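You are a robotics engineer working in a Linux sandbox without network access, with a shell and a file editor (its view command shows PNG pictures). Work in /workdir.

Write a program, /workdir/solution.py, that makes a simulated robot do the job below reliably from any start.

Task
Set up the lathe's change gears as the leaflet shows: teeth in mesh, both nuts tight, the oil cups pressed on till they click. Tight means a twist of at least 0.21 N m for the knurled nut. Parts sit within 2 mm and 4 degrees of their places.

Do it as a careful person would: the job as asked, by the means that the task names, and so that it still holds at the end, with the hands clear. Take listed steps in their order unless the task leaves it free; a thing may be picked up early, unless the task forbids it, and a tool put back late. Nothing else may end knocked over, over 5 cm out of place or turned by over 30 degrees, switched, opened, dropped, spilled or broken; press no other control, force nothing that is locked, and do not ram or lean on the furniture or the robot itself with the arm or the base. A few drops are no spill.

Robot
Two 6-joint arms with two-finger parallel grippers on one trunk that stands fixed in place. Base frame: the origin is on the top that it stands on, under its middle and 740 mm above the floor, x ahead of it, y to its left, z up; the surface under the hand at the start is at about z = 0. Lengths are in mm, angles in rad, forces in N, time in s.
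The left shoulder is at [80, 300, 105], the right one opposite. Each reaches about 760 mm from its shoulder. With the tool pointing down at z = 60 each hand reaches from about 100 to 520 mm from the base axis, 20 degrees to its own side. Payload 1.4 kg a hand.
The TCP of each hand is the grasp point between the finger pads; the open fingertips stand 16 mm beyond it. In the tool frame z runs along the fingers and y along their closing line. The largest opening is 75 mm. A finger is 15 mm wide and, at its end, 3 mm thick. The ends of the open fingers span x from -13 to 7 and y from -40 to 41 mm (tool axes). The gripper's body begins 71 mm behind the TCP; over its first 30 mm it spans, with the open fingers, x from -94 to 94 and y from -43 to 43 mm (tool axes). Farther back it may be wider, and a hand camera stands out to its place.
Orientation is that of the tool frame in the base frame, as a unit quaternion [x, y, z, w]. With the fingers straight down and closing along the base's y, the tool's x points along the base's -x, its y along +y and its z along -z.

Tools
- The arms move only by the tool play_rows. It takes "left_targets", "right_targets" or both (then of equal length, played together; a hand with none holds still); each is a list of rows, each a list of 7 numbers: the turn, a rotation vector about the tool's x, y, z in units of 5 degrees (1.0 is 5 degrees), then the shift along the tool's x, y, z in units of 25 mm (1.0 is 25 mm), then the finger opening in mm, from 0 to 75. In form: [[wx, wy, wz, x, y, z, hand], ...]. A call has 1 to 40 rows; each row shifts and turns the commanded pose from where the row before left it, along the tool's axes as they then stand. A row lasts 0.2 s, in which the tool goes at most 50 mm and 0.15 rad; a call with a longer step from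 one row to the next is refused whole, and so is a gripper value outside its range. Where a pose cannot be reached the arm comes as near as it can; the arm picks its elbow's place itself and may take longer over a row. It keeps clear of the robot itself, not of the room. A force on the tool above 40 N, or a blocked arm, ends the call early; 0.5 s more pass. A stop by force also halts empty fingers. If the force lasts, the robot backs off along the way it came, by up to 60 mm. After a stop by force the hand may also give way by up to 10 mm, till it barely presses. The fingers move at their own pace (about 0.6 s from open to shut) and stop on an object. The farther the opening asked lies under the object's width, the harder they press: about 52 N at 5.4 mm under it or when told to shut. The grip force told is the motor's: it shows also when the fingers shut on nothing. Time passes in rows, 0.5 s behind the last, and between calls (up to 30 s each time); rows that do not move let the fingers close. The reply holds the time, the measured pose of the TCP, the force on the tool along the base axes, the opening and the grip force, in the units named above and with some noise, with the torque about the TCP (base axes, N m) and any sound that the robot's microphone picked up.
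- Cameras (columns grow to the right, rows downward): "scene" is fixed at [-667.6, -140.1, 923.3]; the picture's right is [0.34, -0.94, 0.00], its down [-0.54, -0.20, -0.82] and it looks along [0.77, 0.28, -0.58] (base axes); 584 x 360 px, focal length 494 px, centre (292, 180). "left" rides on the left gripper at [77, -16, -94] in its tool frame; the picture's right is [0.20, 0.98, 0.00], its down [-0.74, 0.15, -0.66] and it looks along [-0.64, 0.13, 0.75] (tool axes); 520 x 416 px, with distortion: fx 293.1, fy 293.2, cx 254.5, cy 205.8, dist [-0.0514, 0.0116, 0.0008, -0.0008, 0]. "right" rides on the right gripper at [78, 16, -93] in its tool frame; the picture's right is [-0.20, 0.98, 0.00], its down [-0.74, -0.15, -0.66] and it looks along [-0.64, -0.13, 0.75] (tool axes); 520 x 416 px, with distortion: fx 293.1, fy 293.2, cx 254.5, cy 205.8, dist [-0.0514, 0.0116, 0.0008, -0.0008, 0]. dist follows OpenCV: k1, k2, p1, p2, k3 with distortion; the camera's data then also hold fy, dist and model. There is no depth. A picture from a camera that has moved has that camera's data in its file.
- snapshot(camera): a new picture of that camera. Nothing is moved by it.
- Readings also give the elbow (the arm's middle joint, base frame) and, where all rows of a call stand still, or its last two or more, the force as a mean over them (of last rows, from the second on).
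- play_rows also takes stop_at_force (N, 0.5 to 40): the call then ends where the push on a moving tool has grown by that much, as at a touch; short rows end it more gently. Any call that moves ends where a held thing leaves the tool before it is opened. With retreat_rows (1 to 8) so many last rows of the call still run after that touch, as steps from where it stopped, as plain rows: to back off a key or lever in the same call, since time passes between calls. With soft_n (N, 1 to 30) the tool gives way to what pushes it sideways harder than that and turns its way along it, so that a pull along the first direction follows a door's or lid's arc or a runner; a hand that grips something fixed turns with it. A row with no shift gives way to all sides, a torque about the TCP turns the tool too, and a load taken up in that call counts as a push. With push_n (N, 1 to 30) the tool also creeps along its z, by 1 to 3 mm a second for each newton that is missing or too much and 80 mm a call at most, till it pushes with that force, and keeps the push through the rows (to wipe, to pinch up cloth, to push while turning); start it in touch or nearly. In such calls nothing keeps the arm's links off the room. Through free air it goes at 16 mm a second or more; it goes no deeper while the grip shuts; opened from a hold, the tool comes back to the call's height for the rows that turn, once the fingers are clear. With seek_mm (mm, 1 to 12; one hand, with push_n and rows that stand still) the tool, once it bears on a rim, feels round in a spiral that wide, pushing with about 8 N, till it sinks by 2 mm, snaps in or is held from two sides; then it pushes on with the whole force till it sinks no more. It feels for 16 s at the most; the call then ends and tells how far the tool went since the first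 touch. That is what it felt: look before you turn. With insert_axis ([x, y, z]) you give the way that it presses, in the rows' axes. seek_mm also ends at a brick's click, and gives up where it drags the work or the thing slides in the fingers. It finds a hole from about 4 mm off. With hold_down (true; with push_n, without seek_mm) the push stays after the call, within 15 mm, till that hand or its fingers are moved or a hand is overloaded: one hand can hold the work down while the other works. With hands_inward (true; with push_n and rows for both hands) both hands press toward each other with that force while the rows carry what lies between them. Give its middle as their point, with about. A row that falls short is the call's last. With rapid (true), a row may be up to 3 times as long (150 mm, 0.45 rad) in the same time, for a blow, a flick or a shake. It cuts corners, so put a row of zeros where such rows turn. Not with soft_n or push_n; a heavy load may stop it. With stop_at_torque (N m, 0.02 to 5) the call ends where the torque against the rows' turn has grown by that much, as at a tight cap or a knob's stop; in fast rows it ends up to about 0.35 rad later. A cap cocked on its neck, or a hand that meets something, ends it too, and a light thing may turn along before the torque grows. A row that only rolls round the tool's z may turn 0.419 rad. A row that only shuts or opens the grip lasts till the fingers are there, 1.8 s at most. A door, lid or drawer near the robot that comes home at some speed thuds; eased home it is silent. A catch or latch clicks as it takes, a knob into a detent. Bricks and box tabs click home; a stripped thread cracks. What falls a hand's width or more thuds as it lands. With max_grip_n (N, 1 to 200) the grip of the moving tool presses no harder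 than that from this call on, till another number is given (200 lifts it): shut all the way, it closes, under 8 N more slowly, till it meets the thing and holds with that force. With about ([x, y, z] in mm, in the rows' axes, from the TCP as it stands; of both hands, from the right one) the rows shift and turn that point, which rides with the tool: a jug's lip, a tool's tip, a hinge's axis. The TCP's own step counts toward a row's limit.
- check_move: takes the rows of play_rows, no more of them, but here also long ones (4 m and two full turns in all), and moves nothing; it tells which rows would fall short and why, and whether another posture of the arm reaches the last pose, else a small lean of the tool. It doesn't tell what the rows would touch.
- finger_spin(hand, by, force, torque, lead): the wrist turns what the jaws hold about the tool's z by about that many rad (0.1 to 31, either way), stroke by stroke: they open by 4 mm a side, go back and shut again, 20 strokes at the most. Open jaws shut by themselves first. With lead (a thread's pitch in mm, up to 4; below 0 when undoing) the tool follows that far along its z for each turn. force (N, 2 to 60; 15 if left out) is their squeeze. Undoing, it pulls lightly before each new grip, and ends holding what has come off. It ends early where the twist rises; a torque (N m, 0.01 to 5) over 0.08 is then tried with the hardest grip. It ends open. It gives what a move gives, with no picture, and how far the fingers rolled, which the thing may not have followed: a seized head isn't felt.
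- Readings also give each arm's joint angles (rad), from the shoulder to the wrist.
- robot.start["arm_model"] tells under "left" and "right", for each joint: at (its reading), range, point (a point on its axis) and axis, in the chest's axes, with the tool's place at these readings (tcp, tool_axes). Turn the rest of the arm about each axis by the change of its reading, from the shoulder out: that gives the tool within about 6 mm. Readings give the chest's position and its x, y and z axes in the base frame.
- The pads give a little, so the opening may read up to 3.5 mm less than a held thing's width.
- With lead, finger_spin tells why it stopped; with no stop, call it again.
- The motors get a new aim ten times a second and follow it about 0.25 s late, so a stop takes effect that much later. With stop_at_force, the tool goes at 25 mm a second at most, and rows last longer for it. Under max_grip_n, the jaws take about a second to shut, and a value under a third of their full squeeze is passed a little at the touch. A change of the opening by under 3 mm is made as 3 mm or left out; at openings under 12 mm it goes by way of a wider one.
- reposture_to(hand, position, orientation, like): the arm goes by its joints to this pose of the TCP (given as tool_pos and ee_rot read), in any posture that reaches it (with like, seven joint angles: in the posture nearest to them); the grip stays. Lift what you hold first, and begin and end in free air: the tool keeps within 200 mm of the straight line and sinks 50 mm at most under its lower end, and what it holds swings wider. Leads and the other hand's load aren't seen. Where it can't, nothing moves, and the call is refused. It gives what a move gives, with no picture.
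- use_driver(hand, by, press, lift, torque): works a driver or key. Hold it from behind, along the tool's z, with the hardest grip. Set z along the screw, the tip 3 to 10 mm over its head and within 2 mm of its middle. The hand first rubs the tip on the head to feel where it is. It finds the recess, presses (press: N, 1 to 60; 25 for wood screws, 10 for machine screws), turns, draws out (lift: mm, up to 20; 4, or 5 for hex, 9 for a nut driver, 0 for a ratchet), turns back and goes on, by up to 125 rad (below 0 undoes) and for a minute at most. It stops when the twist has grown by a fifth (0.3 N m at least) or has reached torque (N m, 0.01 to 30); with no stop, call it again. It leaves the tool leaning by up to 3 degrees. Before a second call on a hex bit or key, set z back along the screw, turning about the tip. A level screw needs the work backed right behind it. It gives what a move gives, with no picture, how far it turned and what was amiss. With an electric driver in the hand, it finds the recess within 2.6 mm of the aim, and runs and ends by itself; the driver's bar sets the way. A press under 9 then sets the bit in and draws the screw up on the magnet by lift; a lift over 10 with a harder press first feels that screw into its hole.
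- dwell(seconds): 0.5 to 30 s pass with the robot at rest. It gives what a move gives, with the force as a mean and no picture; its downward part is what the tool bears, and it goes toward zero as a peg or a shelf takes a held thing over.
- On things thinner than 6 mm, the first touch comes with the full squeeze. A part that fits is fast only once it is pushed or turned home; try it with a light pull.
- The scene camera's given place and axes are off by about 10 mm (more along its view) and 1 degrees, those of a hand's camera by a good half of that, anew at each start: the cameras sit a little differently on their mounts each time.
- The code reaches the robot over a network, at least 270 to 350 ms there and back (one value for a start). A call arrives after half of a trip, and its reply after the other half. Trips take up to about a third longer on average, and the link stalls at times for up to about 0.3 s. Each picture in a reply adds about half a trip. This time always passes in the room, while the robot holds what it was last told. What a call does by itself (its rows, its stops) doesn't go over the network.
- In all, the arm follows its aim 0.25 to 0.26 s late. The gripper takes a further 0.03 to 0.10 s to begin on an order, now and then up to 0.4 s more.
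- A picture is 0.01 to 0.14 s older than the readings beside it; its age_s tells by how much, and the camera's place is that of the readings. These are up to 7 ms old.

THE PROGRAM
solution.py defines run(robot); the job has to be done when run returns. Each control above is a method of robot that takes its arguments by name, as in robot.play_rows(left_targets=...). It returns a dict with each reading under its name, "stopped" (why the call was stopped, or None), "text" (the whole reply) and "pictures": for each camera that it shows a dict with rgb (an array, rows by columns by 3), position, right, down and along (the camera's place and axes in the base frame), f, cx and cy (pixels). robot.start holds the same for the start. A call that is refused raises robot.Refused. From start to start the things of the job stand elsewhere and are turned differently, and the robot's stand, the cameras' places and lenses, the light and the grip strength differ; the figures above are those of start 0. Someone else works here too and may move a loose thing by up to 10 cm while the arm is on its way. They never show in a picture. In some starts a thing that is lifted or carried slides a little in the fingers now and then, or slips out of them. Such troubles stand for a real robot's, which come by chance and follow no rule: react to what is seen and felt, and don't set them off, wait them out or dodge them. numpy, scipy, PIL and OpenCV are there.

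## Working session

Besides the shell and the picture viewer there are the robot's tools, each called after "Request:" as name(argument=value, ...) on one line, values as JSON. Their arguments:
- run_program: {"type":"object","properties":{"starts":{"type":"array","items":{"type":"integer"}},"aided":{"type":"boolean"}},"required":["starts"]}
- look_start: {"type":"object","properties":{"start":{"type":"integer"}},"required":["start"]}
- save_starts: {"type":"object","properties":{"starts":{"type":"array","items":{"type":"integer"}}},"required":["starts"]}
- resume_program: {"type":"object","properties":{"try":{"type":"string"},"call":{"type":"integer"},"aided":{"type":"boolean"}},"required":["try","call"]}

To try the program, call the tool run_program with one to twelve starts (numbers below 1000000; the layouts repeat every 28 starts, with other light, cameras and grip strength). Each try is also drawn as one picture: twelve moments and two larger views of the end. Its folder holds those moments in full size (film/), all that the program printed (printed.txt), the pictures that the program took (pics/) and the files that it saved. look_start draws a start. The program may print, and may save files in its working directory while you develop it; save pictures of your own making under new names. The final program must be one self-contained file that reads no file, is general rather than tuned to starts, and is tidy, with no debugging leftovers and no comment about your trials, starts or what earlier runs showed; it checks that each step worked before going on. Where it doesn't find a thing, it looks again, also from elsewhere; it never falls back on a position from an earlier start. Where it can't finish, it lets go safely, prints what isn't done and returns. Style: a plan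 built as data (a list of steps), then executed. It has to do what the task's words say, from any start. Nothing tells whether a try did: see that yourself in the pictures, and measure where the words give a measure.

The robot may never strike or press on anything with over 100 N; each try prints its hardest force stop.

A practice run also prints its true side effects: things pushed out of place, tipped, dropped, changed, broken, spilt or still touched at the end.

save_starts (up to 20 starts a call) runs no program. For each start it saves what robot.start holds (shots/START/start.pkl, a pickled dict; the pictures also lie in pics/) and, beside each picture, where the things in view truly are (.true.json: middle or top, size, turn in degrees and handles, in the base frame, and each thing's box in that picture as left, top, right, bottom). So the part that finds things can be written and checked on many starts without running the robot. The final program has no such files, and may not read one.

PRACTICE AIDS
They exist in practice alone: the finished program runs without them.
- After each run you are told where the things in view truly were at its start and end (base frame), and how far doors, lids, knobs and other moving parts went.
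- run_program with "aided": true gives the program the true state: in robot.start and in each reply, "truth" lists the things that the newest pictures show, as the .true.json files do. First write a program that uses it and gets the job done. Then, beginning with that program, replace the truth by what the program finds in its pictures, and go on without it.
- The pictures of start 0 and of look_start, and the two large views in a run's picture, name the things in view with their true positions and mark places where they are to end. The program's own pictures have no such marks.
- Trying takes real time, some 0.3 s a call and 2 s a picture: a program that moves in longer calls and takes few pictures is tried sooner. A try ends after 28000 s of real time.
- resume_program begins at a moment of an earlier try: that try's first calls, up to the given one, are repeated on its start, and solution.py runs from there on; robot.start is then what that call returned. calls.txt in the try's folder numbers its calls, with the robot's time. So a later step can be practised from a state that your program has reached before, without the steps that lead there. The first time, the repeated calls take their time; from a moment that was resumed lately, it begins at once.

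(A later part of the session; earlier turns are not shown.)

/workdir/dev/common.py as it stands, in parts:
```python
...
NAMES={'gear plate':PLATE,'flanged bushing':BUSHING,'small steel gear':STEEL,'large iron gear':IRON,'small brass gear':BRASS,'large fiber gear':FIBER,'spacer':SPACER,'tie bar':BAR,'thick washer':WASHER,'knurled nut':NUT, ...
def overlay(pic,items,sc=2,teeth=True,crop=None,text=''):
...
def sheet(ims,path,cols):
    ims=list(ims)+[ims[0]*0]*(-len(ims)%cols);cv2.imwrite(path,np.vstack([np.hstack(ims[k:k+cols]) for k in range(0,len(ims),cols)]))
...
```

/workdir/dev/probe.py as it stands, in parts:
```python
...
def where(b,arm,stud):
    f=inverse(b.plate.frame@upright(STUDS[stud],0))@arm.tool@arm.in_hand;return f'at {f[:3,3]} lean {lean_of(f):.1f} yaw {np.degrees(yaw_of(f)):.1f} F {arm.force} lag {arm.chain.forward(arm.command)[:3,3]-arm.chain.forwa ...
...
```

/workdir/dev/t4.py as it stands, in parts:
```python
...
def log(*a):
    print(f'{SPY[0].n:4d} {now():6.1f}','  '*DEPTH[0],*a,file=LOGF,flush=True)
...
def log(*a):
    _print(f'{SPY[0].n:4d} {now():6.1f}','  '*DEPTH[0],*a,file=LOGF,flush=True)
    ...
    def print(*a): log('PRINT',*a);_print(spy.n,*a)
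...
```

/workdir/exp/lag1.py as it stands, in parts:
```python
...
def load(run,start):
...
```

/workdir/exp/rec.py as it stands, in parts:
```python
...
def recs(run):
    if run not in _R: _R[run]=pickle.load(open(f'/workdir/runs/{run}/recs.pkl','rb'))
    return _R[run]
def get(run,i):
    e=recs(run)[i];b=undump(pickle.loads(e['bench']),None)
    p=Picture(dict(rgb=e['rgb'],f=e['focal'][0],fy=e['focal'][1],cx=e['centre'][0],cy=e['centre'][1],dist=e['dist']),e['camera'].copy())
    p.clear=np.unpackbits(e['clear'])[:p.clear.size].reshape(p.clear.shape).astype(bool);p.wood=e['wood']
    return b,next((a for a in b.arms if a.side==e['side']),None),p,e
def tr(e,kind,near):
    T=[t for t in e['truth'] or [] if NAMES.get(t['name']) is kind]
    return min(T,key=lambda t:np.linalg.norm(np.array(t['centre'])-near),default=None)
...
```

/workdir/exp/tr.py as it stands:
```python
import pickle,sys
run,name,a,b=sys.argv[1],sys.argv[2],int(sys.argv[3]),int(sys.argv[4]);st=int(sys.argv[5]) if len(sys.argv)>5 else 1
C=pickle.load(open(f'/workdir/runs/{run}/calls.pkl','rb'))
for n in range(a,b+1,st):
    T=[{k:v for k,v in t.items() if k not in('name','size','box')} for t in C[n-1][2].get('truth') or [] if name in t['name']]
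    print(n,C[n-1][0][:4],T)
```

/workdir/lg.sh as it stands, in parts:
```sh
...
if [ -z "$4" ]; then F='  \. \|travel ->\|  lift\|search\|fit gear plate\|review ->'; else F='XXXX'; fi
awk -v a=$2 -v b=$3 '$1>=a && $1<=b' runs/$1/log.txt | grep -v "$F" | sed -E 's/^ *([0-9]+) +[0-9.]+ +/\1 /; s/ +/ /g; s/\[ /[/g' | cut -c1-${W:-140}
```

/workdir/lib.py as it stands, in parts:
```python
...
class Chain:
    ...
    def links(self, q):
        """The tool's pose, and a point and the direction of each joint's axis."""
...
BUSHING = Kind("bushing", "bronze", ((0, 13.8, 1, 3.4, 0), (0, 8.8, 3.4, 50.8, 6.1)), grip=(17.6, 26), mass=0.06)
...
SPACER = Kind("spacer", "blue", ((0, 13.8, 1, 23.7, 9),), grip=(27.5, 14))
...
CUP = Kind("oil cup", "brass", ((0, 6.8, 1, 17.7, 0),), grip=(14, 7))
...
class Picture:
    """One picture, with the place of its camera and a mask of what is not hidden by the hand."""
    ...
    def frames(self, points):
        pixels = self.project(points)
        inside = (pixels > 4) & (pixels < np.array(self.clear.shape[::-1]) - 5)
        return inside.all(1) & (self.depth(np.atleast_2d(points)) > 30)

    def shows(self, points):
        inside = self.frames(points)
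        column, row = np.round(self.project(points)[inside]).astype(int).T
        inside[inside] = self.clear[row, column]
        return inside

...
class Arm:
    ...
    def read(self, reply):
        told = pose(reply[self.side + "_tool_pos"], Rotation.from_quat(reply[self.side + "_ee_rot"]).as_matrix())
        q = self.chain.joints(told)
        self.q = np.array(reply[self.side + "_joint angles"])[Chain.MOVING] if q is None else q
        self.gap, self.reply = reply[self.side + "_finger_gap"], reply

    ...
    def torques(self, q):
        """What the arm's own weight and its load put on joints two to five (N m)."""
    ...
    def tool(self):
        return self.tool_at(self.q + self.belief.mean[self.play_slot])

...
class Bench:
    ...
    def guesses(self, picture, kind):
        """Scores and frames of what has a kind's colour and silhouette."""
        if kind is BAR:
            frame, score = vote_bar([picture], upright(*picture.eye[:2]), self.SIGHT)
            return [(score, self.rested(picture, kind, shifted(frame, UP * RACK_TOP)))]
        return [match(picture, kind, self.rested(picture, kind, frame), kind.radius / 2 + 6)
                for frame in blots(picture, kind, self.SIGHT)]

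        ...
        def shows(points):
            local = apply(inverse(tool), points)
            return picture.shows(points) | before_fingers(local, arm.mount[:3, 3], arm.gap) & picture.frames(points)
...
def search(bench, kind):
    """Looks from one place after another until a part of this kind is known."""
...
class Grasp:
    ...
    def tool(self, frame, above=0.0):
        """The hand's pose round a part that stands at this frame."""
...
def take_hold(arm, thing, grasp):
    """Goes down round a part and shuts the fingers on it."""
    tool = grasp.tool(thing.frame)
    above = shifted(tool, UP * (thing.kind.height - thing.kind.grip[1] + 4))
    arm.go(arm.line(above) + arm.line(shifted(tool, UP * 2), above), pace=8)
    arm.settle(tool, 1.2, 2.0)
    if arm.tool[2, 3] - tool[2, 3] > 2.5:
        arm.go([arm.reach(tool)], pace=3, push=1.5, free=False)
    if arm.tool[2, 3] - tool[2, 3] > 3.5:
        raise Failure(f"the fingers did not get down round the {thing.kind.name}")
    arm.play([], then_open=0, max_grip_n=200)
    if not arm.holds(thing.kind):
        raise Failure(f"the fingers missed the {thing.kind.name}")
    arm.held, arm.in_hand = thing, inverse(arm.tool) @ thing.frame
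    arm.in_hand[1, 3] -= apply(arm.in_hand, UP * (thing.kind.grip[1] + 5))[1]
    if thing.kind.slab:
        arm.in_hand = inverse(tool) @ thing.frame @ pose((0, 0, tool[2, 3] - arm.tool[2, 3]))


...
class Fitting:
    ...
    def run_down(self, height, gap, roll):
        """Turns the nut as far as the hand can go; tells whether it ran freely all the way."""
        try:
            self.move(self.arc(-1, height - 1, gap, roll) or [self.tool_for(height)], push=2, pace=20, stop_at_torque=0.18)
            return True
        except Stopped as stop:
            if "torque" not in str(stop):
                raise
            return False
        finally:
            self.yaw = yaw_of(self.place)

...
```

```bash
cd /workdir; awk '/===== knurled nut C/{f=1} /===== oil cup A/{f=0} f' runs/046_start15/log.txt | grep -v "travel ->\|  lift\|search\|fit gear plate\|review ->\| tighten $" | sed -E 's/^ *([0-9]+) +[0-9.]+ +/\1 /; s/ +/ /g; s/\[ /[/g; s/push ([0-9]+\.[0-9])[0-9]+/push \1/; s/max_grip_n/mg/; s/stop_at_torque/sat/' | cut -c1-120 | sed -n '14,50p;150,185p'
```

```text
423 . 0 {'then_open': 0, 'mg': 200} l [155.1 282.5 20.3] h0.70 t0.35 gap 30.7 F[-0.9 1.2 0. ] tz -0.02 
423 take_hold -> in_hand [-4.6 0. 19.9] tilt -0.349 side -0.000
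424 . 3 l [155.2 282. 45.4] h0.70 t0.35 gap 30.7 F[-2.4 1. -2.4] tz -0.05 
424 set_down 
425 . 18 l [374.7 323.3 36.9] h0.89 t0.35 gap 30.7 F[-3.4 -0.9 -0.5] tz -0.04 
426 look 65
426 fit knurled nut q 0.59 n 56 [374.7 322.3 16.9] lean 0.1
426 fit knurled nut q 0.61 n 56 [374.7 322.2 17.4] lean 0.2
426 measure_held -> 1.0 in_hand [-5.5 0.2 19.6] tilt -0.349 side -0.001 err [1.7 0.3 -1.1]
427 . 3 l [374.1 321.9 23. ] h0.90 t0.35 gap 30.7 F[-2.4 0.4 0.6] tz 0.00 
427 settle -> [-1.5 -0.3 -3.3]
428 . 3 l [374.8 322.4 18.4] h0.89 t0.35 gap 30.7 F[0. 0.7 3.4] tz -0.03 
428 let_go 
429 . 1 {'then_open': 45.2} l [374.9 322.5 18.3] h0.89 t0.35 gap 44.8 F[-0.1 0.9 -0.6] tz 0.01 
430 . 5 l [374.7 322. 57.1] h0.89 t0.36 gap 44.8 F[0.6 1.3 -2.3] tz -0.02 
430 approach 
431 . 13 l [368.2 320.3 57.4] h0.01 t-0.22 gap 54.8 F[4.6 0.9 0.8] tz 0.04 
432 look 66
432 fit knurled nut q 0.80 n 71 [374.1 320.2 0.1] lean 0.0
432 measure_part -> True [374.2 320.2 0. ] err [1.2 -0.8 0.1]
432 approach -> left tilt 0.22 spare 24
432 take_hold 
433 . 6 l [373.5 319.7 22.3] h0.01 t-0.22 gap 54.8 F[-1.9 1.1 0.6] tz -0.01 
434 . 2 l [374.5 319.5 21.1] h0.01 t-0.23 gap 54.8 F[2.9 0.8 1.4] tz 0.00 
435 . 2 l [371.6 319.2 20. ] h0.01 t-0.22 gap 54.8 F[0.7 0.9 0.7] tz -0.04 
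435 settle -> [-0.9 -0.9 -0.1]
436 . 0 {'then_open': 0, 'mg': 200} l [371.3 319.3 19.9] h0.01 t-0.22 gap 30.3 F[1.2 0.1 1. ] tz -0.04 
436 take_hold -> in_hand [1.4 0. 20.1] tilt 0.217 side -0.002
437 . 3 l [371.6 319.2 47.3] h0.01 t-0.22 gap 30.3 F[-0.9 0.5 -2.8] tz -0.01 
437 line_up 
438 . 12 l [328.3 137.5 129.2] h0.00 t-0.20 gap 30.3 F[-5. 1.3 -4. ] tz 0.04 
439 look 67
439 fit knurled nut q 0.57 n 53 [329.5 136.7 109. ] lean 1.0
439 fit knurled nut q 0.65 n 52 [326.3 138.2 112.1] lean 1.3
439 measure_held -> 1.0 in_hand [2.3 0.1 20.4] tilt 0.217 side -0.002 err [-0.4 -0.3 0. ]
440 . 2 l [329.9 137.4 129.3] h0.00 t-0.21 gap 30.3 F[3.4 -1.5 1. ] tz 0.02 
440 settle -> [-0.1 0.3 -1. ]
515 tighten -> False h 80.8 xy [-2.1 -0.9] lean 0.7 yaw -2.86 push 1.5
516 . 26 {'sat': 0.18} l [332.7 137.2 100.8] h1.48 t-0.23 gap 30.3 F[-1.1 0.6 0.3] tz -0.28 stopped in row 3 (left hand)
517 . 5 {'mg': 25} l [331.6 135.3 100.7] h1.37 t-0.22 gap 31.1 F[4.9 -2.1 3. ] tz 0.37 
518 . 5 {'mg': 35} l [330.5 135. 100.5] h1.25 t-0.21 gap 31.1 F[3.8 -1. 2.8] tz 0.35 
519 . 5 {'mg': 50} l [331.4 135.5 100.6] h1.12 t-0.22 gap 30.7 F[5.7 -1.7 3. ] tz 0.26 
519 tighten -> False h 80.7 xy [-1.6 0.4] lean 0.3 yaw 2.96 push 1.5
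520 . 1 {'then_open': 46.2} l [332.7 134.5 100.7] h1.15 t-0.22 gap 46.6 F[0.3 0.2 0.5] tz -0.04 
521 . 6 {'then_open': 0} l [330.3 132.9 100.9] h1.83 t-0.21 gap 31.1 F[-0.9 3.1 0.1] tz 0.01 
522 . 6 {'mg': 25} l [331.5 135.6 100.2] h1.62 t-0.23 gap 30.7 F[4.6 -3.3 2. ] tz 0.12 
522 tighten -> False h 80.3 xy [-1.7 -0.8] lean 0.7 yaw -2.82 push 1.5
523 . 27 {'sat': 0.18} l [332.4 136.9 100.2] h1.44 t-0.23 gap 30.7 F[0. 1.2 0.5] tz -0.10 stopped in row 5 (left hand): 
524 . 5 {'mg': 25} l [331.1 135.2 100.1] h1.31 t-0.21 gap 31.1 F[3.2 -1.5 1.6] tz 0.33 
525 . 5 {'mg': 35} l [331. 135.1 100.2] h1.16 t-0.21 gap 31.1 F[5.5 -2.5 1.8] tz 0.27 
526 . 5 {'mg': 50} l [332.4 135.7 100.1] h1.01 t-0.22 gap 30.3 F[3.5 -2.2 2.3] tz 0.29 
526 tighten -> False h 80.2 xy [-2.4 1.1] lean 0.4 yaw 2.86 push 1.5
527 . 1 {'then_open': 46.2} l [333.4 135.8 100.2] h1.03 t-0.22 gap 46.2 F[0.2 -0.2 -0.1] tz -0.04 
528 . 7 {'then_open': 0} l [330.6 134.5 101.7] h1.84 t-0.22 gap 30.7 F[-3. 3.4 -0.9] tz 0.02 
529 . 6 {'mg': 25} l [331.4 135.6 101.2] h1.64 t-0.22 gap 31.1 F[4.1 -2.8 3.5] tz 0.23 
530 . 5 {'mg': 35} l [331.6 136.2 101.3] h1.50 t-0.23 gap 30.3 F[4. -2. 3.6] tz 0.43 
530 tighten -> True h 81.4 xy [-2.3 -0.9] lean 0.6 yaw -2.93 push 1.5
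530 let_go 
531 . 1 {'then_open': 45.2} l [332.6 136.2 101.2] h1.52 t-0.23 gap 45.1 F[1. 0.7 -0.2] tz -0.08 
532 . 5 l [331.1 137.2 135.6] h1.54 t-0.23 gap 45.1 F[-2.6 3.6 -2.8] tz -0.05 
533 . 2 l [330.8 137.6 137.3] h1.55 t-0.23 gap 45.1 F[-0.8 0.4 -1.5] tz -0.05 
533 inspect 
534 look 68
534 height_on_stud -> 81.42090278283506
534 inspect -> 81.42090278283506 seat 82.0 err [-0.3 0. -0.2]
```

```bash
cd /workdir; awk '/===== oil cup B/{f=1} f' runs/046_start15/log.txt | grep "  \. " | awk -F'F\\[' '{split($2,a,"]"); n=split(a[1],b," "); if (b[3]>19) print}' | sed -E 's/^ *([0-9]+) +[0-9.]+ +/\1 /; s/ +/ /g; s/\[ /[/g' | cut -c1-110; python exp/tr.py 046_start15 "oil cup" 575 745 17; ls runs/046_start15; grep -n "thud" runs/046_start*/log.txt | cut -c1-200
```

```text
583 . 3 l [378.4 177.2 116.2] h-0.00 t-0.20 gap 0.0 F[-0.1 0.1 24. ] tz -0.01 
584 . 3 l [376.6 177.9 114. ] h-0.00 t-0.21 gap 0.0 F[1. 0.9 26. ] tz 0.00 
607 . 2 l [377.8 176.9 116.8] h0.00 t-0.21 gap 0.0 F[1.1 -1.3 24. ] tz -0.02 
608 . 3 l [377.8 176.5 113.6] h0.00 t-0.19 gap 0.0 F[-2.9 1.4 26.6] tz -0.02 
629 . 2 l [379.7 176.9 118.2] h0.00 t-0.22 gap 0.0 F[0.6 -1.2 22.3] tz 0.01 
630 . 2 l [378. 176.4 113.1] h0.00 t-0.19 gap 0.0 F[-1.4 1.5 26.4] tz 0.02 
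649 . 3 l [378.9 176. 117.9] h0.00 t-0.21 gap 0.0 F[0.2 -0.5 19.9] tz -0.01 
650 . 3 l [377.7 176.2 116.7] h0.00 t-0.21 gap 0.0 F[2. 0. 24.3] tz 0.00 
651 . 3 l [378.2 177.3 113.4] h0.00 t-0.19 gap 0.0 F[-3.8 0.5 26.4] tz -0.01 
673 . 2 l [379.8 175.7 118. ] h0.00 t-0.22 gap 0.0 F[0.3 -0.5 20.1] tz 0.02 
674 . 2 l [378.3 177.1 116.5] h0.01 t-0.22 gap 0.0 F[1.2 0.5 24.4] tz -0.02 
675 . 3 l [378. 175.6 113.1] h0.00 t-0.19 gap 0.0 F[-1.7 2. 26.5] tz -0.01 
696 . 3 l [377.8 177.4 115.3] h0.00 t-0.20 gap 0.0 F[0.1 -0.3 26.1] tz -0.01 
697 . 3 l [377.3 176.3 116.2] h0.00 t-0.21 gap 0.0 F[-0.1 0.2 24.7] tz -0.02 
718 . 3 l [377.5 176.7 116.2] h0.01 t-0.20 gap 0.0 F[-0.1 1.5 25.2] tz 0.01 
719 . 3 l [376.6 177.7 114.4] h0.00 t-0.21 gap 0.0 F[1.3 -1.3 26.6] tz -0.06 
738 . 3 l [377.8 177.9 114.9] h0.00 t-0.21 gap 0.0 F[0.1 -0.6 26.4] tz -0.02 
739 . 3 l [378. 175.8 113.1] h0.01 t-0.19 gap 0.0 F[-3.7 1.3 26.5] tz -0.03 
575 play [{'centre': [519.0, 65.0, 9.0], 'yaw': 115.0, 'tilt': 0, 'foot_top_z': [0.0, 18.0]}]
592 play [{'centre': [519.0, 65.0, 9.0], 'yaw': 115.0, 'tilt': 0, 'foot_top_z': [0.0, 18.0]}]
609 play [{'centre': [519.0, 65.0, 9.0], 'yaw': 115.0, 'tilt': 0, 'foot_top_z': [0.0, 18.0]}]
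626 play [{'centre': [519.0, 65.0, 9.0], 'yaw': 115.0, 'tilt': 0, 'foot_top_z': [0.0, 18.0]}]
643 play [{'centre': [519.0, 65.0, 9.0], 'yaw': 115.0, 'tilt': 0, 'foot_top_z': [0.0, 18.0]}]
660 play [{'centre': [519.0, 65.0, 9.0], 'yaw': 115.0, 'tilt': 0, 'foot_top_z': [0.0, 18.0]}]
677 play [{'centre': [519.0, 65.0, 9.0], 'yaw': 115.0, 'tilt': 0, 'foot_top_z': [0.0, 18.0]}]
694 play [{'centre': [519.0, 65.0, 9.0], 'yaw': 115.0, 'tilt': 0, 'foot_top_z': [0.0, 18.0]}]
711 play [{'centre': [519.0, 65.0, 9.0], 'yaw': 115.0, 'tilt': 0, 'foot_top_z': [0.0, 18.0]}]
728 play [{'centre': [519.0, 65.0, 9.0], 'yaw': 115.0, 'tilt': 0, 'foot_top_z': [0.0, 18.0]}]
745 play [{'centre': [519.0, 65.0, 9.0], 'yaw': 115.0, 'tilt': 0, 'foot_top_z': [0.0, 18.0]}]
calls.pkl
calls.txt
ck_121.pkl
ck_147.pkl
ck_174.pkl
ck_217.pkl
ck_239.pkl
ck_25.pkl
ck_273.pkl
ck_294.pkl
ck_313.pkl
ck_331.pkl
ck_417.pkl
ck_48.pkl
ck_534.pkl
ck_557.pkl
ck_76.pkl
ck_97.pkl
film
film.png
log.txt
pics
printed.txt
recs.pkl
solution.py
runs/046_start19/log.txt:440: 163  298.7    . 17  l [198.1 -17.6 147.8] h0.00 t-0.23 gap 0.0 F[ 0.8 -0.5 -0.2] tz 0.02 stopped in row 9 (left hand): the held thing left the tool; the commanded pose is
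```

View /workdir/runs/046_start15/film.png

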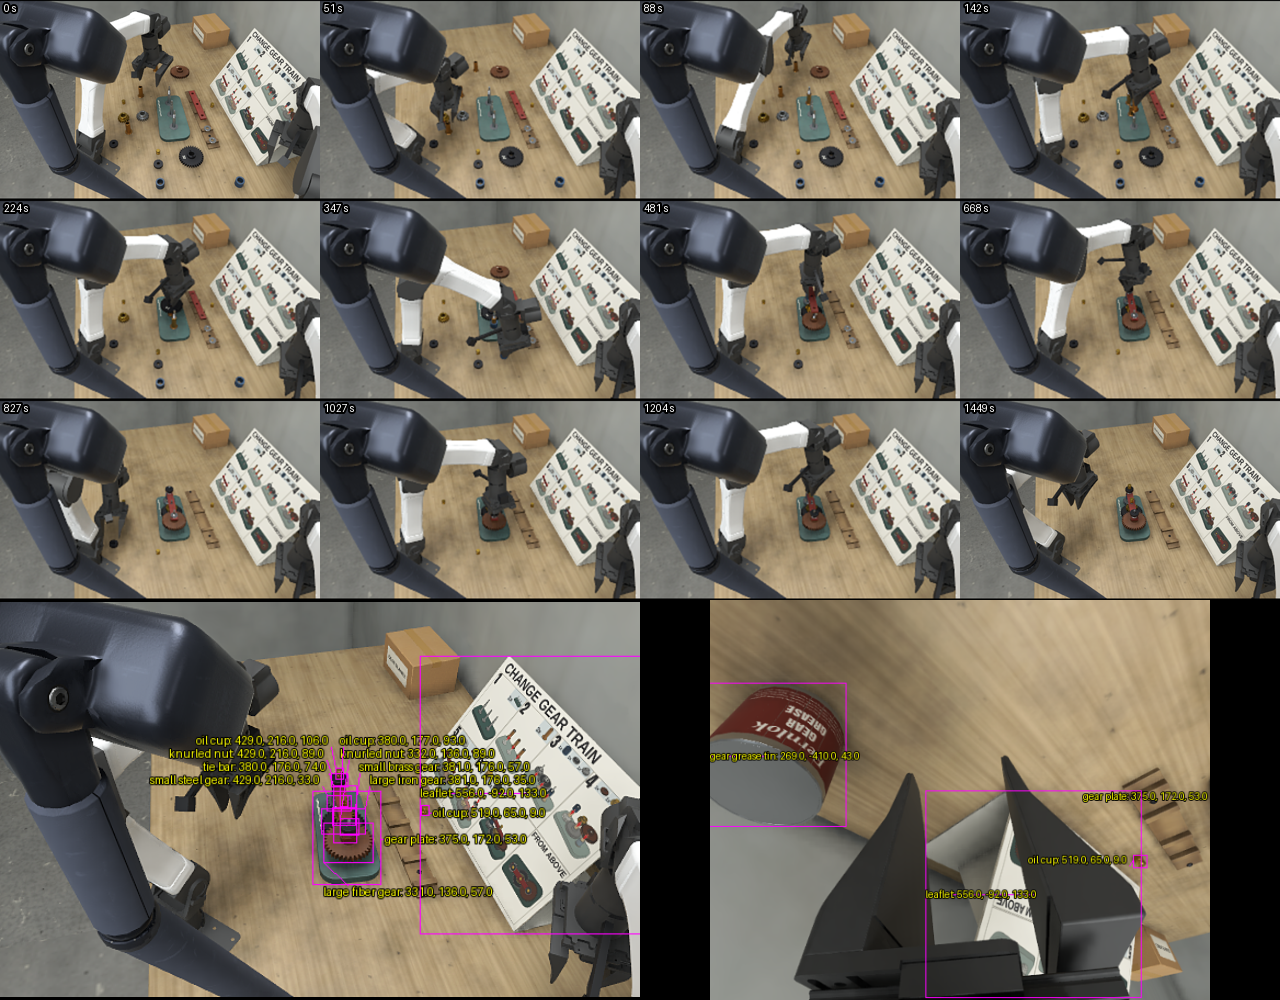

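```bash
cd /workdir; cat exp/rec.py | head -40; cat > exp/sat.py <<'E'
import sys,pickle;sys.path.insert(0,'/workdir/exp');sys.path.insert(0,'/workdir')
from rec import *
run=sys.argv[1]
C=pickle.load(open(f'/workdir/runs/{run}/calls.pkl','rb'))
b,arm,pic,rec=get(run,74)
np.set_printoptions(precision=3,suppress=True,linewidth=200)
for n in map(int,sys.argv[2:]):
    r=C[n-1][2];arm.read(r);tool,pts,ax=arm.chain.links(arm.q)
    F=np.array(r['left_wrist_force']);T=np.array(r['left_torque'])
    tau=np.cross(ax,tool[:3,3]-pts)@F/1000+ax@T
    print(n,'q',arm.q,'F',F,'T',T,'tau',tau,'grav',arm.torques(arm.q)[0])
E
python exp/sat.py 046_start15 581 582 583 584 649 650 651; python - <<'E'
import pickle
C=pickle.load(open('/workdir/runs/046_start15/calls.pkl','rb'))
print(C[583][2]['text']);print(C[583][1])
E
```

```text
import sys;sys.path.insert(0,'/workdir')
import lib
from lib import *
exec(open('/workdir/dev/common.py').read())
_R={}
def recs(run):
    if run not in _R: _R[run]=pickle.load(open(f'/workdir/runs/{run}/recs.pkl','rb'))
    return _R[run]
def get(run,i):
    e=recs(run)[i];b=undump(pickle.loads(e['bench']),None)
    p=Picture(dict(rgb=e['rgb'],f=e['focal'][0],fy=e['focal'][1],cx=e['centre'][0],cy=e['centre'][1],dist=e['dist']),e['camera'].copy())
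    p.clear=np.unpackbits(e['clear'])[:p.clear.size].reshape(p.clear.shape).astype(bool);p.wood=e['wood']
    return b,next((a for a in b.arms if a.side==e['side']),None),p,e
def tr(e,kind,near):
    T=[t for t in e['truth'] or [] if NAMES.get(t['name']) is kind]
    return min(T,key=lambda t:np.linalg.norm(np.array(t['centre'])-near),default=None)
if __name__=='__main__':
    ims=[]
    for a in sys.argv[2:]:
        run,i=a.split(':');b,arm,p,e=get(run,int(i))
        ims.append(overlay(p,[s for s in b.shapes() if s[0] not in(MAST,LEAFLET)]+b.carried() if sys.argv[1]=='o' else [],sc=1.25,text=a))
    sheet(ims,'/workdir/view/r.png',min(len(ims),2 if len(ims)<5 else 3))
581 q [ 0.346  0.314  1.482  1.224  1.571 -0.039] F [ 2.  -0.1  5.5] T [-0.01 -0.06 -0.03] tau [-0.165 -1.795 -1.827 -0.447  0.114 -0.061] grav [ 6.918  4.681  0.231 -0.007]
582 q [ 0.347  0.319  1.48   1.232  1.574 -0.038] F [ 0.  -0.1 16.8] T [-0.04 -0.06  0.02] tau [ 0.012 -5.41  -4.029  0.209  0.005  0.021] grav [ 6.932  4.663  0.213 -0.009]
583 q [ 0.346  0.327  1.476  1.238  1.574 -0.039] F [-0.1  0.1 24. ] T [-0.15 -0.19 -0.01] tau [-0.011 -7.851 -5.783  0.271 -0.014 -0.011] grav [ 6.973  4.646  0.196 -0.009]
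584 q [ 0.346  0.313  1.503  1.218  1.573 -0.039] F [ 1.   0.9 26. ] T [-0.12 -0.24  0.  ] tau [-0.397 -8.467 -6.512  0.048  0.219 -0.056] grav [ 6.889  4.656  0.206 -0.008]
649 q [ 0.348  0.323  1.475  1.235  1.572 -0.035] F [ 0.2 -0.5 19.9] T [-0.06 -0.13 -0.01] tau [ 0.147 -6.476 -4.9    0.118 -0.047  0.005] grav [ 6.957  4.66   0.21  -0.007]
650 q [ 0.349  0.32   1.483  1.231  1.573 -0.036] F [ 2.   0.  24.3] T [-0.1 -0.2  0. ] tau [-0.227 -7.914 -6.367 -0.241  0.136 -0.036] grav [ 6.935  4.656  0.206 -0.008]
651 q [ 0.346  0.336  1.474  1.241  1.575 -0.036] F [-3.8  0.5 26.4] T [-0.15 -0.36 -0.01] tau [ 0.278 -8.788 -5.557  1.104 -0.097  0.027] grav [ 7.017  4.628  0.178 -0.009]
time: 1228.4
left_tool_pos: [376.4, 188.0, 111.2]
left_ee_rot: [0.191, 0.98, -0.007, 0.053]
left_wrist_force: [1.0, 0.9, 26.0]
left_torque: [-0.12, -0.24, 0.0]
left_finger_gap: 0.0
left_grasp_force: 44.5
left_joint angles: [0.347, 0.316, 0.0, 1.499, 1.22, 1.574, -0.038]
left_elbow: [155.9, 265.0, 355.8]
right_tool_pos: [201.0, -265.2, 156.5]
right_ee_rot: [-0.099, 0.993, 0.025, 0.058]
right_wrist_force: [-0.3, -0.1, -0.4]
right_torque: [0.0, 0.02, 0.01]
right_finger_gap: 41.4
right_grasp_force: 0.0
right_joint angles: [0.197, -0.417, 0.0, 2.012, 1.424, 1.532, 0.002]
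right_elbow: [-24.8, -316.8, 346.0]
left joints allow a turn about the tool's z of: [2.094, -2.094]
chest position: [0.0, -0.2, 105.0]
chest axes: [[1.0, 0.0, 0.0003], [0.0, 1.0, 0.0002], [-0.0003, -0.0002, 1.0]]
{'left_targets': [[0.018467433060673857, 0.2631668956746691, -0.00532199309347358, 0.33619563071939185, -0.01421888686873899, 0.14261816066338612, 0.0], [0.005384276632230241, -0.10109082989198725, 0.00387233084805011, -0.05927052754536476, -0.006585122867204518, 0.005504883223111392, 0.0], [-0.0033367132255487796, 0.060662549195290204, -0.00046986246766238845, 0.05080666556301594, 0.001265919743646009, -0.00945018452849979, 0.0]]}
```

```bash
cd /workdir; cat > exp/nut.py <<'E'
import pickle,sys,re
for run in sys.argv[1:]:
    C=pickle.load(open(f'/workdir/runs/{run}/calls.pkl','rb'));print(run);line=''
    seq=[]
    for n,(name,k,r) in enumerate(C,1):
        if name=='play_rows' and k.get('max_grip_n',200)<100:
            seq.append((n,k['max_grip_n'],r['left_grasp_force'],r['left_torque'][2]))
    for n,g,f,t in seq:
        if t>.2: line+=f' {n}:{g}/{f:.0f}/{t:.2f}'
    print(line)
E
python exp/nut.py 046_start{1,11,12,14,15,18,19}; python - <<'E'
import pickle
C=pickle.load(open('/workdir/runs/046_start15/calls.pkl','rb'))
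print([ (t['name'],{k:v for k,v in t.items() if k not in ('name','size','centre','foot_top_z')}) for t in C[529][2]['truth'] if 'nut' in t['name']])
E
python exp/tr.py 046_start15 "nut" 500 531 1 | sed -E "s/'(tilt|foot_top_z)': (\[[^]]*\]|[0-9]+),?//g" | cut -c1-150 | head -40
```

```text
046_start1
 385:25/26/0.44 441:25/24/0.37 442:35/32/0.38 443:50/51/0.56
046_start11
 385:25/23/0.33 386:35/34/0.38 387:50/53/0.41 391:35/33/0.47 452:25/26/0.41 453:35/33/0.40 454:50/54/0.55
046_start12
 413:25/24/0.42 414:35/31/0.46 474:25/23/0.40 475:35/32/0.35 476:50/49/0.33 479:25/25/0.23 482:25/25/0.30 483:35/31/0.25 487:25/27/0.38 488:35/28/0.25 489:50/48/0.23 491:25/28/0.42 492:35/30/0.29 493:50/49/0.32 496:25/24/0.38 497:35/32/0.40 498:50/50/0.51
046_start14
 379:25/23/0.34 380:35/34/0.38 381:50/54/0.48 450:25/26/0.39 451:35/34/0.37 452:50/54/0.47
046_start15
 403:25/22/0.37 406:25/25/0.36 407:35/34/0.32 408:50/42/0.21 413:25/24/0.29 414:35/35/0.43 489:25/23/0.26 490:35/34/0.31 491:50/42/0.38 496:25/23/0.28 497:35/34/0.35 498:50/44/0.26 503:25/24/0.30 504:35/35/0.33 505:50/44/0.29 510:25/24/0.33 511:35/36/0.31 512:50/44/0.27 517:25/23/0.37 518:35/35/0.35 519:50/45/0.26 524:25/24/0.33 525:35/34/0.27 526:50/43/0.29 529:25/24/0.23 530:35/32/0.43
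046_start18
 435:25/23/0.30 436:35/36/0.42 437:50/48/0.35 440:25/23/0.30 441:35/37/0.44
046_start19
 386:25/27/0.42 392:25/28/0.44 450:25/24/0.38 451:35/33/0.55
[('knurled nut', {'yaw': 25.0, 'tilt': 0}), ('knurled nut', {'yaw': 99.0, 'tilt': 0})]
500 play [{'centre': [332.0, 136.0, 89.0], 'yaw': 28.0,  }, {'centre': [429.0, 217.0, 89.0], 'yaw': 99.0,  }]
501 play [{'centre': [332.0, 136.0, 89.0], 'yaw': 28.0,  }, {'centre': [429.0, 217.0, 89.0], 'yaw': 99.0,  }]
502 play [{'centre': [332.0, 136.0, 89.0], 'yaw': 28.0,  }, {'centre': [429.0, 217.0, 89.0], 'yaw': 99.0,  }]
503 play [{'centre': [332.0, 136.0, 89.0], 'yaw': 28.0,  }, {'centre': [429.0, 217.0, 89.0], 'yaw': 99.0,  }]
504 play [{'centre': [332.0, 136.0, 89.0], 'yaw': 27.0,  }, {'centre': [429.0, 216.0, 89.0], 'yaw': 99.0,  }]
505 play [{'centre': [332.0, 136.0, 89.0], 'yaw': 27.0,  }, {'centre': [429.0, 216.0, 89.0], 'yaw': 99.0,  }]
506 play [{'centre': [332.0, 136.0, 89.0], 'yaw': 27.0,  }, {'centre': [429.0, 216.0, 89.0], 'yaw': 99.0,  }]
507 play [{'centre': [332.0, 136.0, 89.0], 'yaw': 27.0,  }, {'centre': [429.0, 216.0, 89.0], 'yaw': 99.0,  }]
508 play [{'centre': [332.0, 136.0, 89.0], 'yaw': 27.0,  }, {'centre': [429.0, 216.0, 89.0], 'yaw': 99.0,  }]
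509 play [{'centre': [332.0, 136.0, 89.0], 'yaw': 27.0,  }, {'centre': [429.0, 216.0, 89.0], 'yaw': 99.0,  }]
510 play [{'centre': [332.0, 136.0, 89.0], 'yaw': 27.0,  }, {'centre': [429.0, 216.0, 89.0], 'yaw': 99.0,  }]
511 play [{'centre': [332.0, 136.0, 89.0], 'yaw': 27.0,  }, {'centre': [429.0, 216.0, 89.0], 'yaw': 99.0,  }]
512 play [{'centre': [332.0, 136.0, 89.0], 'yaw': 26.0,  }, {'centre': [429.0, 216.0, 89.0], 'yaw': 99.0,  }]
513 play [{'centre': [332.0, 136.0, 89.0], 'yaw': 26.0,  }, {'centre': [429.0, 216.0, 89.0], 'yaw': 99.0,  }]
514 play [{'centre': [332.0, 136.0, 89.0], 'yaw': 26.0,  }, {'centre': [429.0, 216.0, 89.0], 'yaw': 99.0,  }]
515 play [{'centre': [332.0, 136.0, 89.0], 'yaw': 26.0,  }, {'centre': [429.0, 216.0, 89.0], 'yaw': 99.0,  }]
516 play [{'centre': [332.0, 136.0, 89.0], 'yaw': 26.0,  }, {'centre': [429.0, 216.0, 89.0], 'yaw': 99.0,  }]
517 play [{'centre': [332.0, 136.0, 89.0], 'yaw': 26.0,  }, {'centre': [429.0, 216.0, 89.0], 'yaw': 99.0,  }]
518 play [{'centre': [332.0, 136.0, 89.0], 'yaw': 26.0,  }, {'centre': [429.0, 216.0, 89.0], 'yaw': 99.0,  }]
519 play [{'centre': [332.0, 136.0, 89.0], 'yaw': 26.0,  }, {'centre': [429.0, 216.0, 89.0], 'yaw': 99.0,  }]
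520 play [{'centre': [332.0, 136.0, 89.0], 'yaw': 26.0,  }, {'centre': [429.0, 216.0, 89.0], 'yaw': 99.0,  }]
521 play [{'centre': [332.0, 136.0, 89.0], 'yaw': 26.0,  }, {'centre': [429.0, 216.0, 89.0], 'yaw': 99.0,  }]
522 play [{'centre': [332.0, 136.0, 89.0], 'yaw': 26.0,  }, {'centre': [429.0, 216.0, 89.0], 'yaw': 99.0,  }]
523 play [{'centre': [332.0, 136.0, 89.0], 'yaw': 26.0,  }, {'centre': [429.0, 216.0, 89.0], 'yaw': 99.0,  }]
524 play [{'centre': [332.0, 136.0, 89.0], 'yaw': 26.0,  }, {'centre': [429.0, 216.0, 89.0], 'yaw': 99.0,  }]
525 play [{'centre': [332.0, 136.0, 89.0], 'yaw': 25.0,  }, {'centre': [429.0, 216.0, 89.0], 'yaw': 99.0,  }]
526 play [{'centre': [332.0, 136.0, 89.0], 'yaw': 25.0,  }, {'centre': [429.0, 216.0, 89.0], 'yaw': 99.0,  }]
527 play [{'centre': [332.0, 136.0, 89.0], 'yaw': 25.0,  }, {'centre': [429.0, 216.0, 89.0], 'yaw': 99.0,  }]
528 play [{'centre': [332.0, 136.0, 89.0], 'yaw': 25.0,  }, {'centre': [429.0, 216.0, 89.0], 'yaw': 99.0,  }]
529 play [{'centre': [332.0, 136.0, 89.0], 'yaw': 25.0,  }, {'centre': [429.0, 216.0, 89.0], 'yaw': 99.0,  }]
530 play [{'centre': [332.0, 136.0, 89.0], 'yaw': 25.0,  }, {'centre': [429.0, 216.0, 89.0], 'yaw': 99.0,  }]
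531 play [{'centre': [332.0, 136.0, 89.0], 'yaw': 25.0,  }, {'centre': [429.0, 216.0, 89.0], 'yaw': 99.0,  }]
```

```bash
cd /workdir; cat > exp/where.py <<'E'
import sys;sys.path.insert(0,'/workdir/exp')
from rec import *
run=sys.argv[1];P=np.array(list(map(float,sys.argv[2].split(','))));kind=globals()[sys.argv[3]];ims=[]
for i,e in enumerate(recs(run)):
    p=Picture.__new__(Picture);p.camera=e['camera'];p.focal=e['focal'];p.centre=e['centre'];p.dist=e['dist'];p.clear=np.unpackbits(e['clear'])[:e['rgb'].shape[0]*e['rgb'].shape[1]].reshape(e['rgb'].shape[:2]).astype(bool)
    if p.frames(P[None])[0] and np.linalg.norm(p.eye-P)<520 and len(ims)<int(sys.argv[4]):
        b,arm,p,e=get(run,i);sh=p.shows(P[None])[0]
        g=[(round(s,2),np.round(f[:2,3])) for s,f in b.guesses(p,kind) if np.linalg.norm(f[:2,3]-P[:2])<30] if b.plate and b.rack is not None else None
        print(i,e['n'],e['side'],'shows',sh,'dist',round(np.linalg.norm(p.eye-P)),g)
        p.rgb=p.rgb.copy();p.rgb[~p.clear]=p.rgb[~p.clear]*.6+np.array([80,0,0])
        ims.append(overlay(p,[],sc=2,crop=(P,130),text=str(i)))
sheet(ims,'/workdir/view/r.png',4)
E
python exp/where.py 046_start18 151,276,7 NUT 8
```

```text
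10 21 left shows False dist 247 None
11 23 left shows False dist 249 None
12 25 left shows False dist 257 None
91 461 left shows False dist 246 []
92 463 left shows False dist 250 []
93 465 left shows False dist 258 []
97 474 right shows True dist 397 []
100 480 right shows True dist 391 [(0.6, array([147., 302.]))]
```

View /workdir/view/r.png

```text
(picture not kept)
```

```bash
cd /workdir
python - <<'E'
import sys;sys.path.insert(0,'/workdir/exp')
from rec import *
ims=[]
for run,i in (('046_start18',10),('046_start18',11),('046_start15',11),('046_start18',100)):
    b,arm,p,e=get(run,i);p.rgb=p.rgb.copy();p.rgb[~p.clear]=p.rgb[~p.clear]*.75+np.array([60,0,0])
    ims.append(overlay(p,[],sc=1,text=str(i)));print(np.round(p.eye), arm.chain.links(arm.q)[1][:3].round())
sheet(ims,'view/r.png',2)
E
```

```text
[106. 290. 249.] [[ 60. 300.  64.]
 [ 80. 302. 105.]
 [-26. 289. 347.]]
[ 93. 265. 249.] [[ 60. 300.  64.]
 [ 78. 290. 105.]
 [-17. 341. 346.]]
[ 46. 271. 215.] [[ 60. 300.  64.]
 [ 62. 280. 105.]
 [ 47. 443. 312.]]
[306. -34. 188.] [[  60. -300.   64.]
 [  73. -285.  105.]
 [ 140. -212.  350.]]
```

View /workdir/view/r.png

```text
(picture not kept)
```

```bash
cd /workdir
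python - <<'E'
import sys,re;sys.path.insert(0,'/workdir/exp')
from rec import *
ims=[]
for run in('045_start6','045_start7','045_start8'):
    for l in open(f'runs/{run}/log.txt'):
        m=re.search(r'DROPVIEW (.*) (\d+) \[(.*)\]',l)
        if m:
            b,arm,p,e=get(run,int(m[2]));at=np.array(m[3].split(),float);kind={k.name:k for k in NAMES.values()}[m[1]];t=tr(e,kind,at)
            if t and np.linalg.norm(np.array(t['centre'])-at)<30 and kind in(CUP,BUSHING,SPACER): print(run[-1],m[1],m[2],t['centre'],t['yaw'],t['tilt'])
            if kind is CUP and t and len(ims)<12: ims.append(overlay(p,[],sc=5,crop=(np.array(t['centre'],float),110),text=f"{run[-1]}:{m[2]} t{t['tilt']}"))
sheet(ims,'view/r.png',6)
E
```

```text
6 bushing 16 [428.0, 331.0, 12.0] 100.0 96
6 bushing 17 [428.0, 331.0, 12.0] 100.0 96
6 oil cup 21 [362.0, 326.0, 9.0] -14.0 0
6 spacer 23 [251.0, 269.0, 14.0] 37.0 90
6 spacer 24 [251.0, 269.0, 14.0] 37.0 90
6 oil cup 27 [365.0, 430.0, 7.0] -78.0 88
6 oil cup 28 [365.0, 430.0, 7.0] -78.0 88
6 spacer 39 [77.0, -31.0, 14.0] -38.0 90
6 oil cup 43 [287.0, 255.0, 9.0] 70.0 0
6 oil cup 44 [287.0, 255.0, 9.0] 70.0 0
7 bushing 16 [365.0, 317.0, 11.0] 100.0 96
7 bushing 17 [365.0, 317.0, 11.0] 100.0 96
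7 oil cup 19 [282.0, 473.0, 7.0] 58.0 88
7 oil cup 20 [282.0, 473.0, 7.0] 58.0 88
7 spacer 22 [227.0, 315.0, 12.0] 177.0 180
7 spacer 23 [227.0, 315.0, 12.0] 177.0 180
7 bushing 25 [306.0, 267.0, 26.0] 23.0 0
7 bushing 26 [306.0, 267.0, 26.0] 23.0 0
7 spacer 34 [166.0, 3.0, 12.0] -100.0 0
7 spacer 35 [166.0, 3.0, 12.0] -100.0 0
7 bushing 46 [505.0, 309.0, 12.0] -90.0 96
7 bushing 47 [505.0, 309.0, 12.0] -90.0 96
8 bushing 16 [463.0, 381.0, 12.0] -142.0 96
8 bushing 17 [463.0, 381.0, 12.0] -142.0 96
8 spacer 22 [267.0, 88.0, 12.0] -53.0 180
8 spacer 23 [267.0, 88.0, 12.0] -53.0 180
8 bushing 26 [162.0, 60.0, 12.0] 52.0 96
8 bushing 27 [162.0, 60.0, 12.0] 52.0 96
8 oil cup 29 [300.0, -52.0, 7.0] 28.0 88
8 oil cup 30 [300.0, -52.0, 7.0] 28.0 88
8 spacer 39 [193.0, 26.0, 14.0] 74.0 90
8 spacer 40 [193.0, 26.0, 14.0] 74.0 90
8 oil cup 42 [404.0, 341.0, 9.0] 18.0 0
8 oil cup 43 [404.0, 341.0, 9.0] 18.0 0
```

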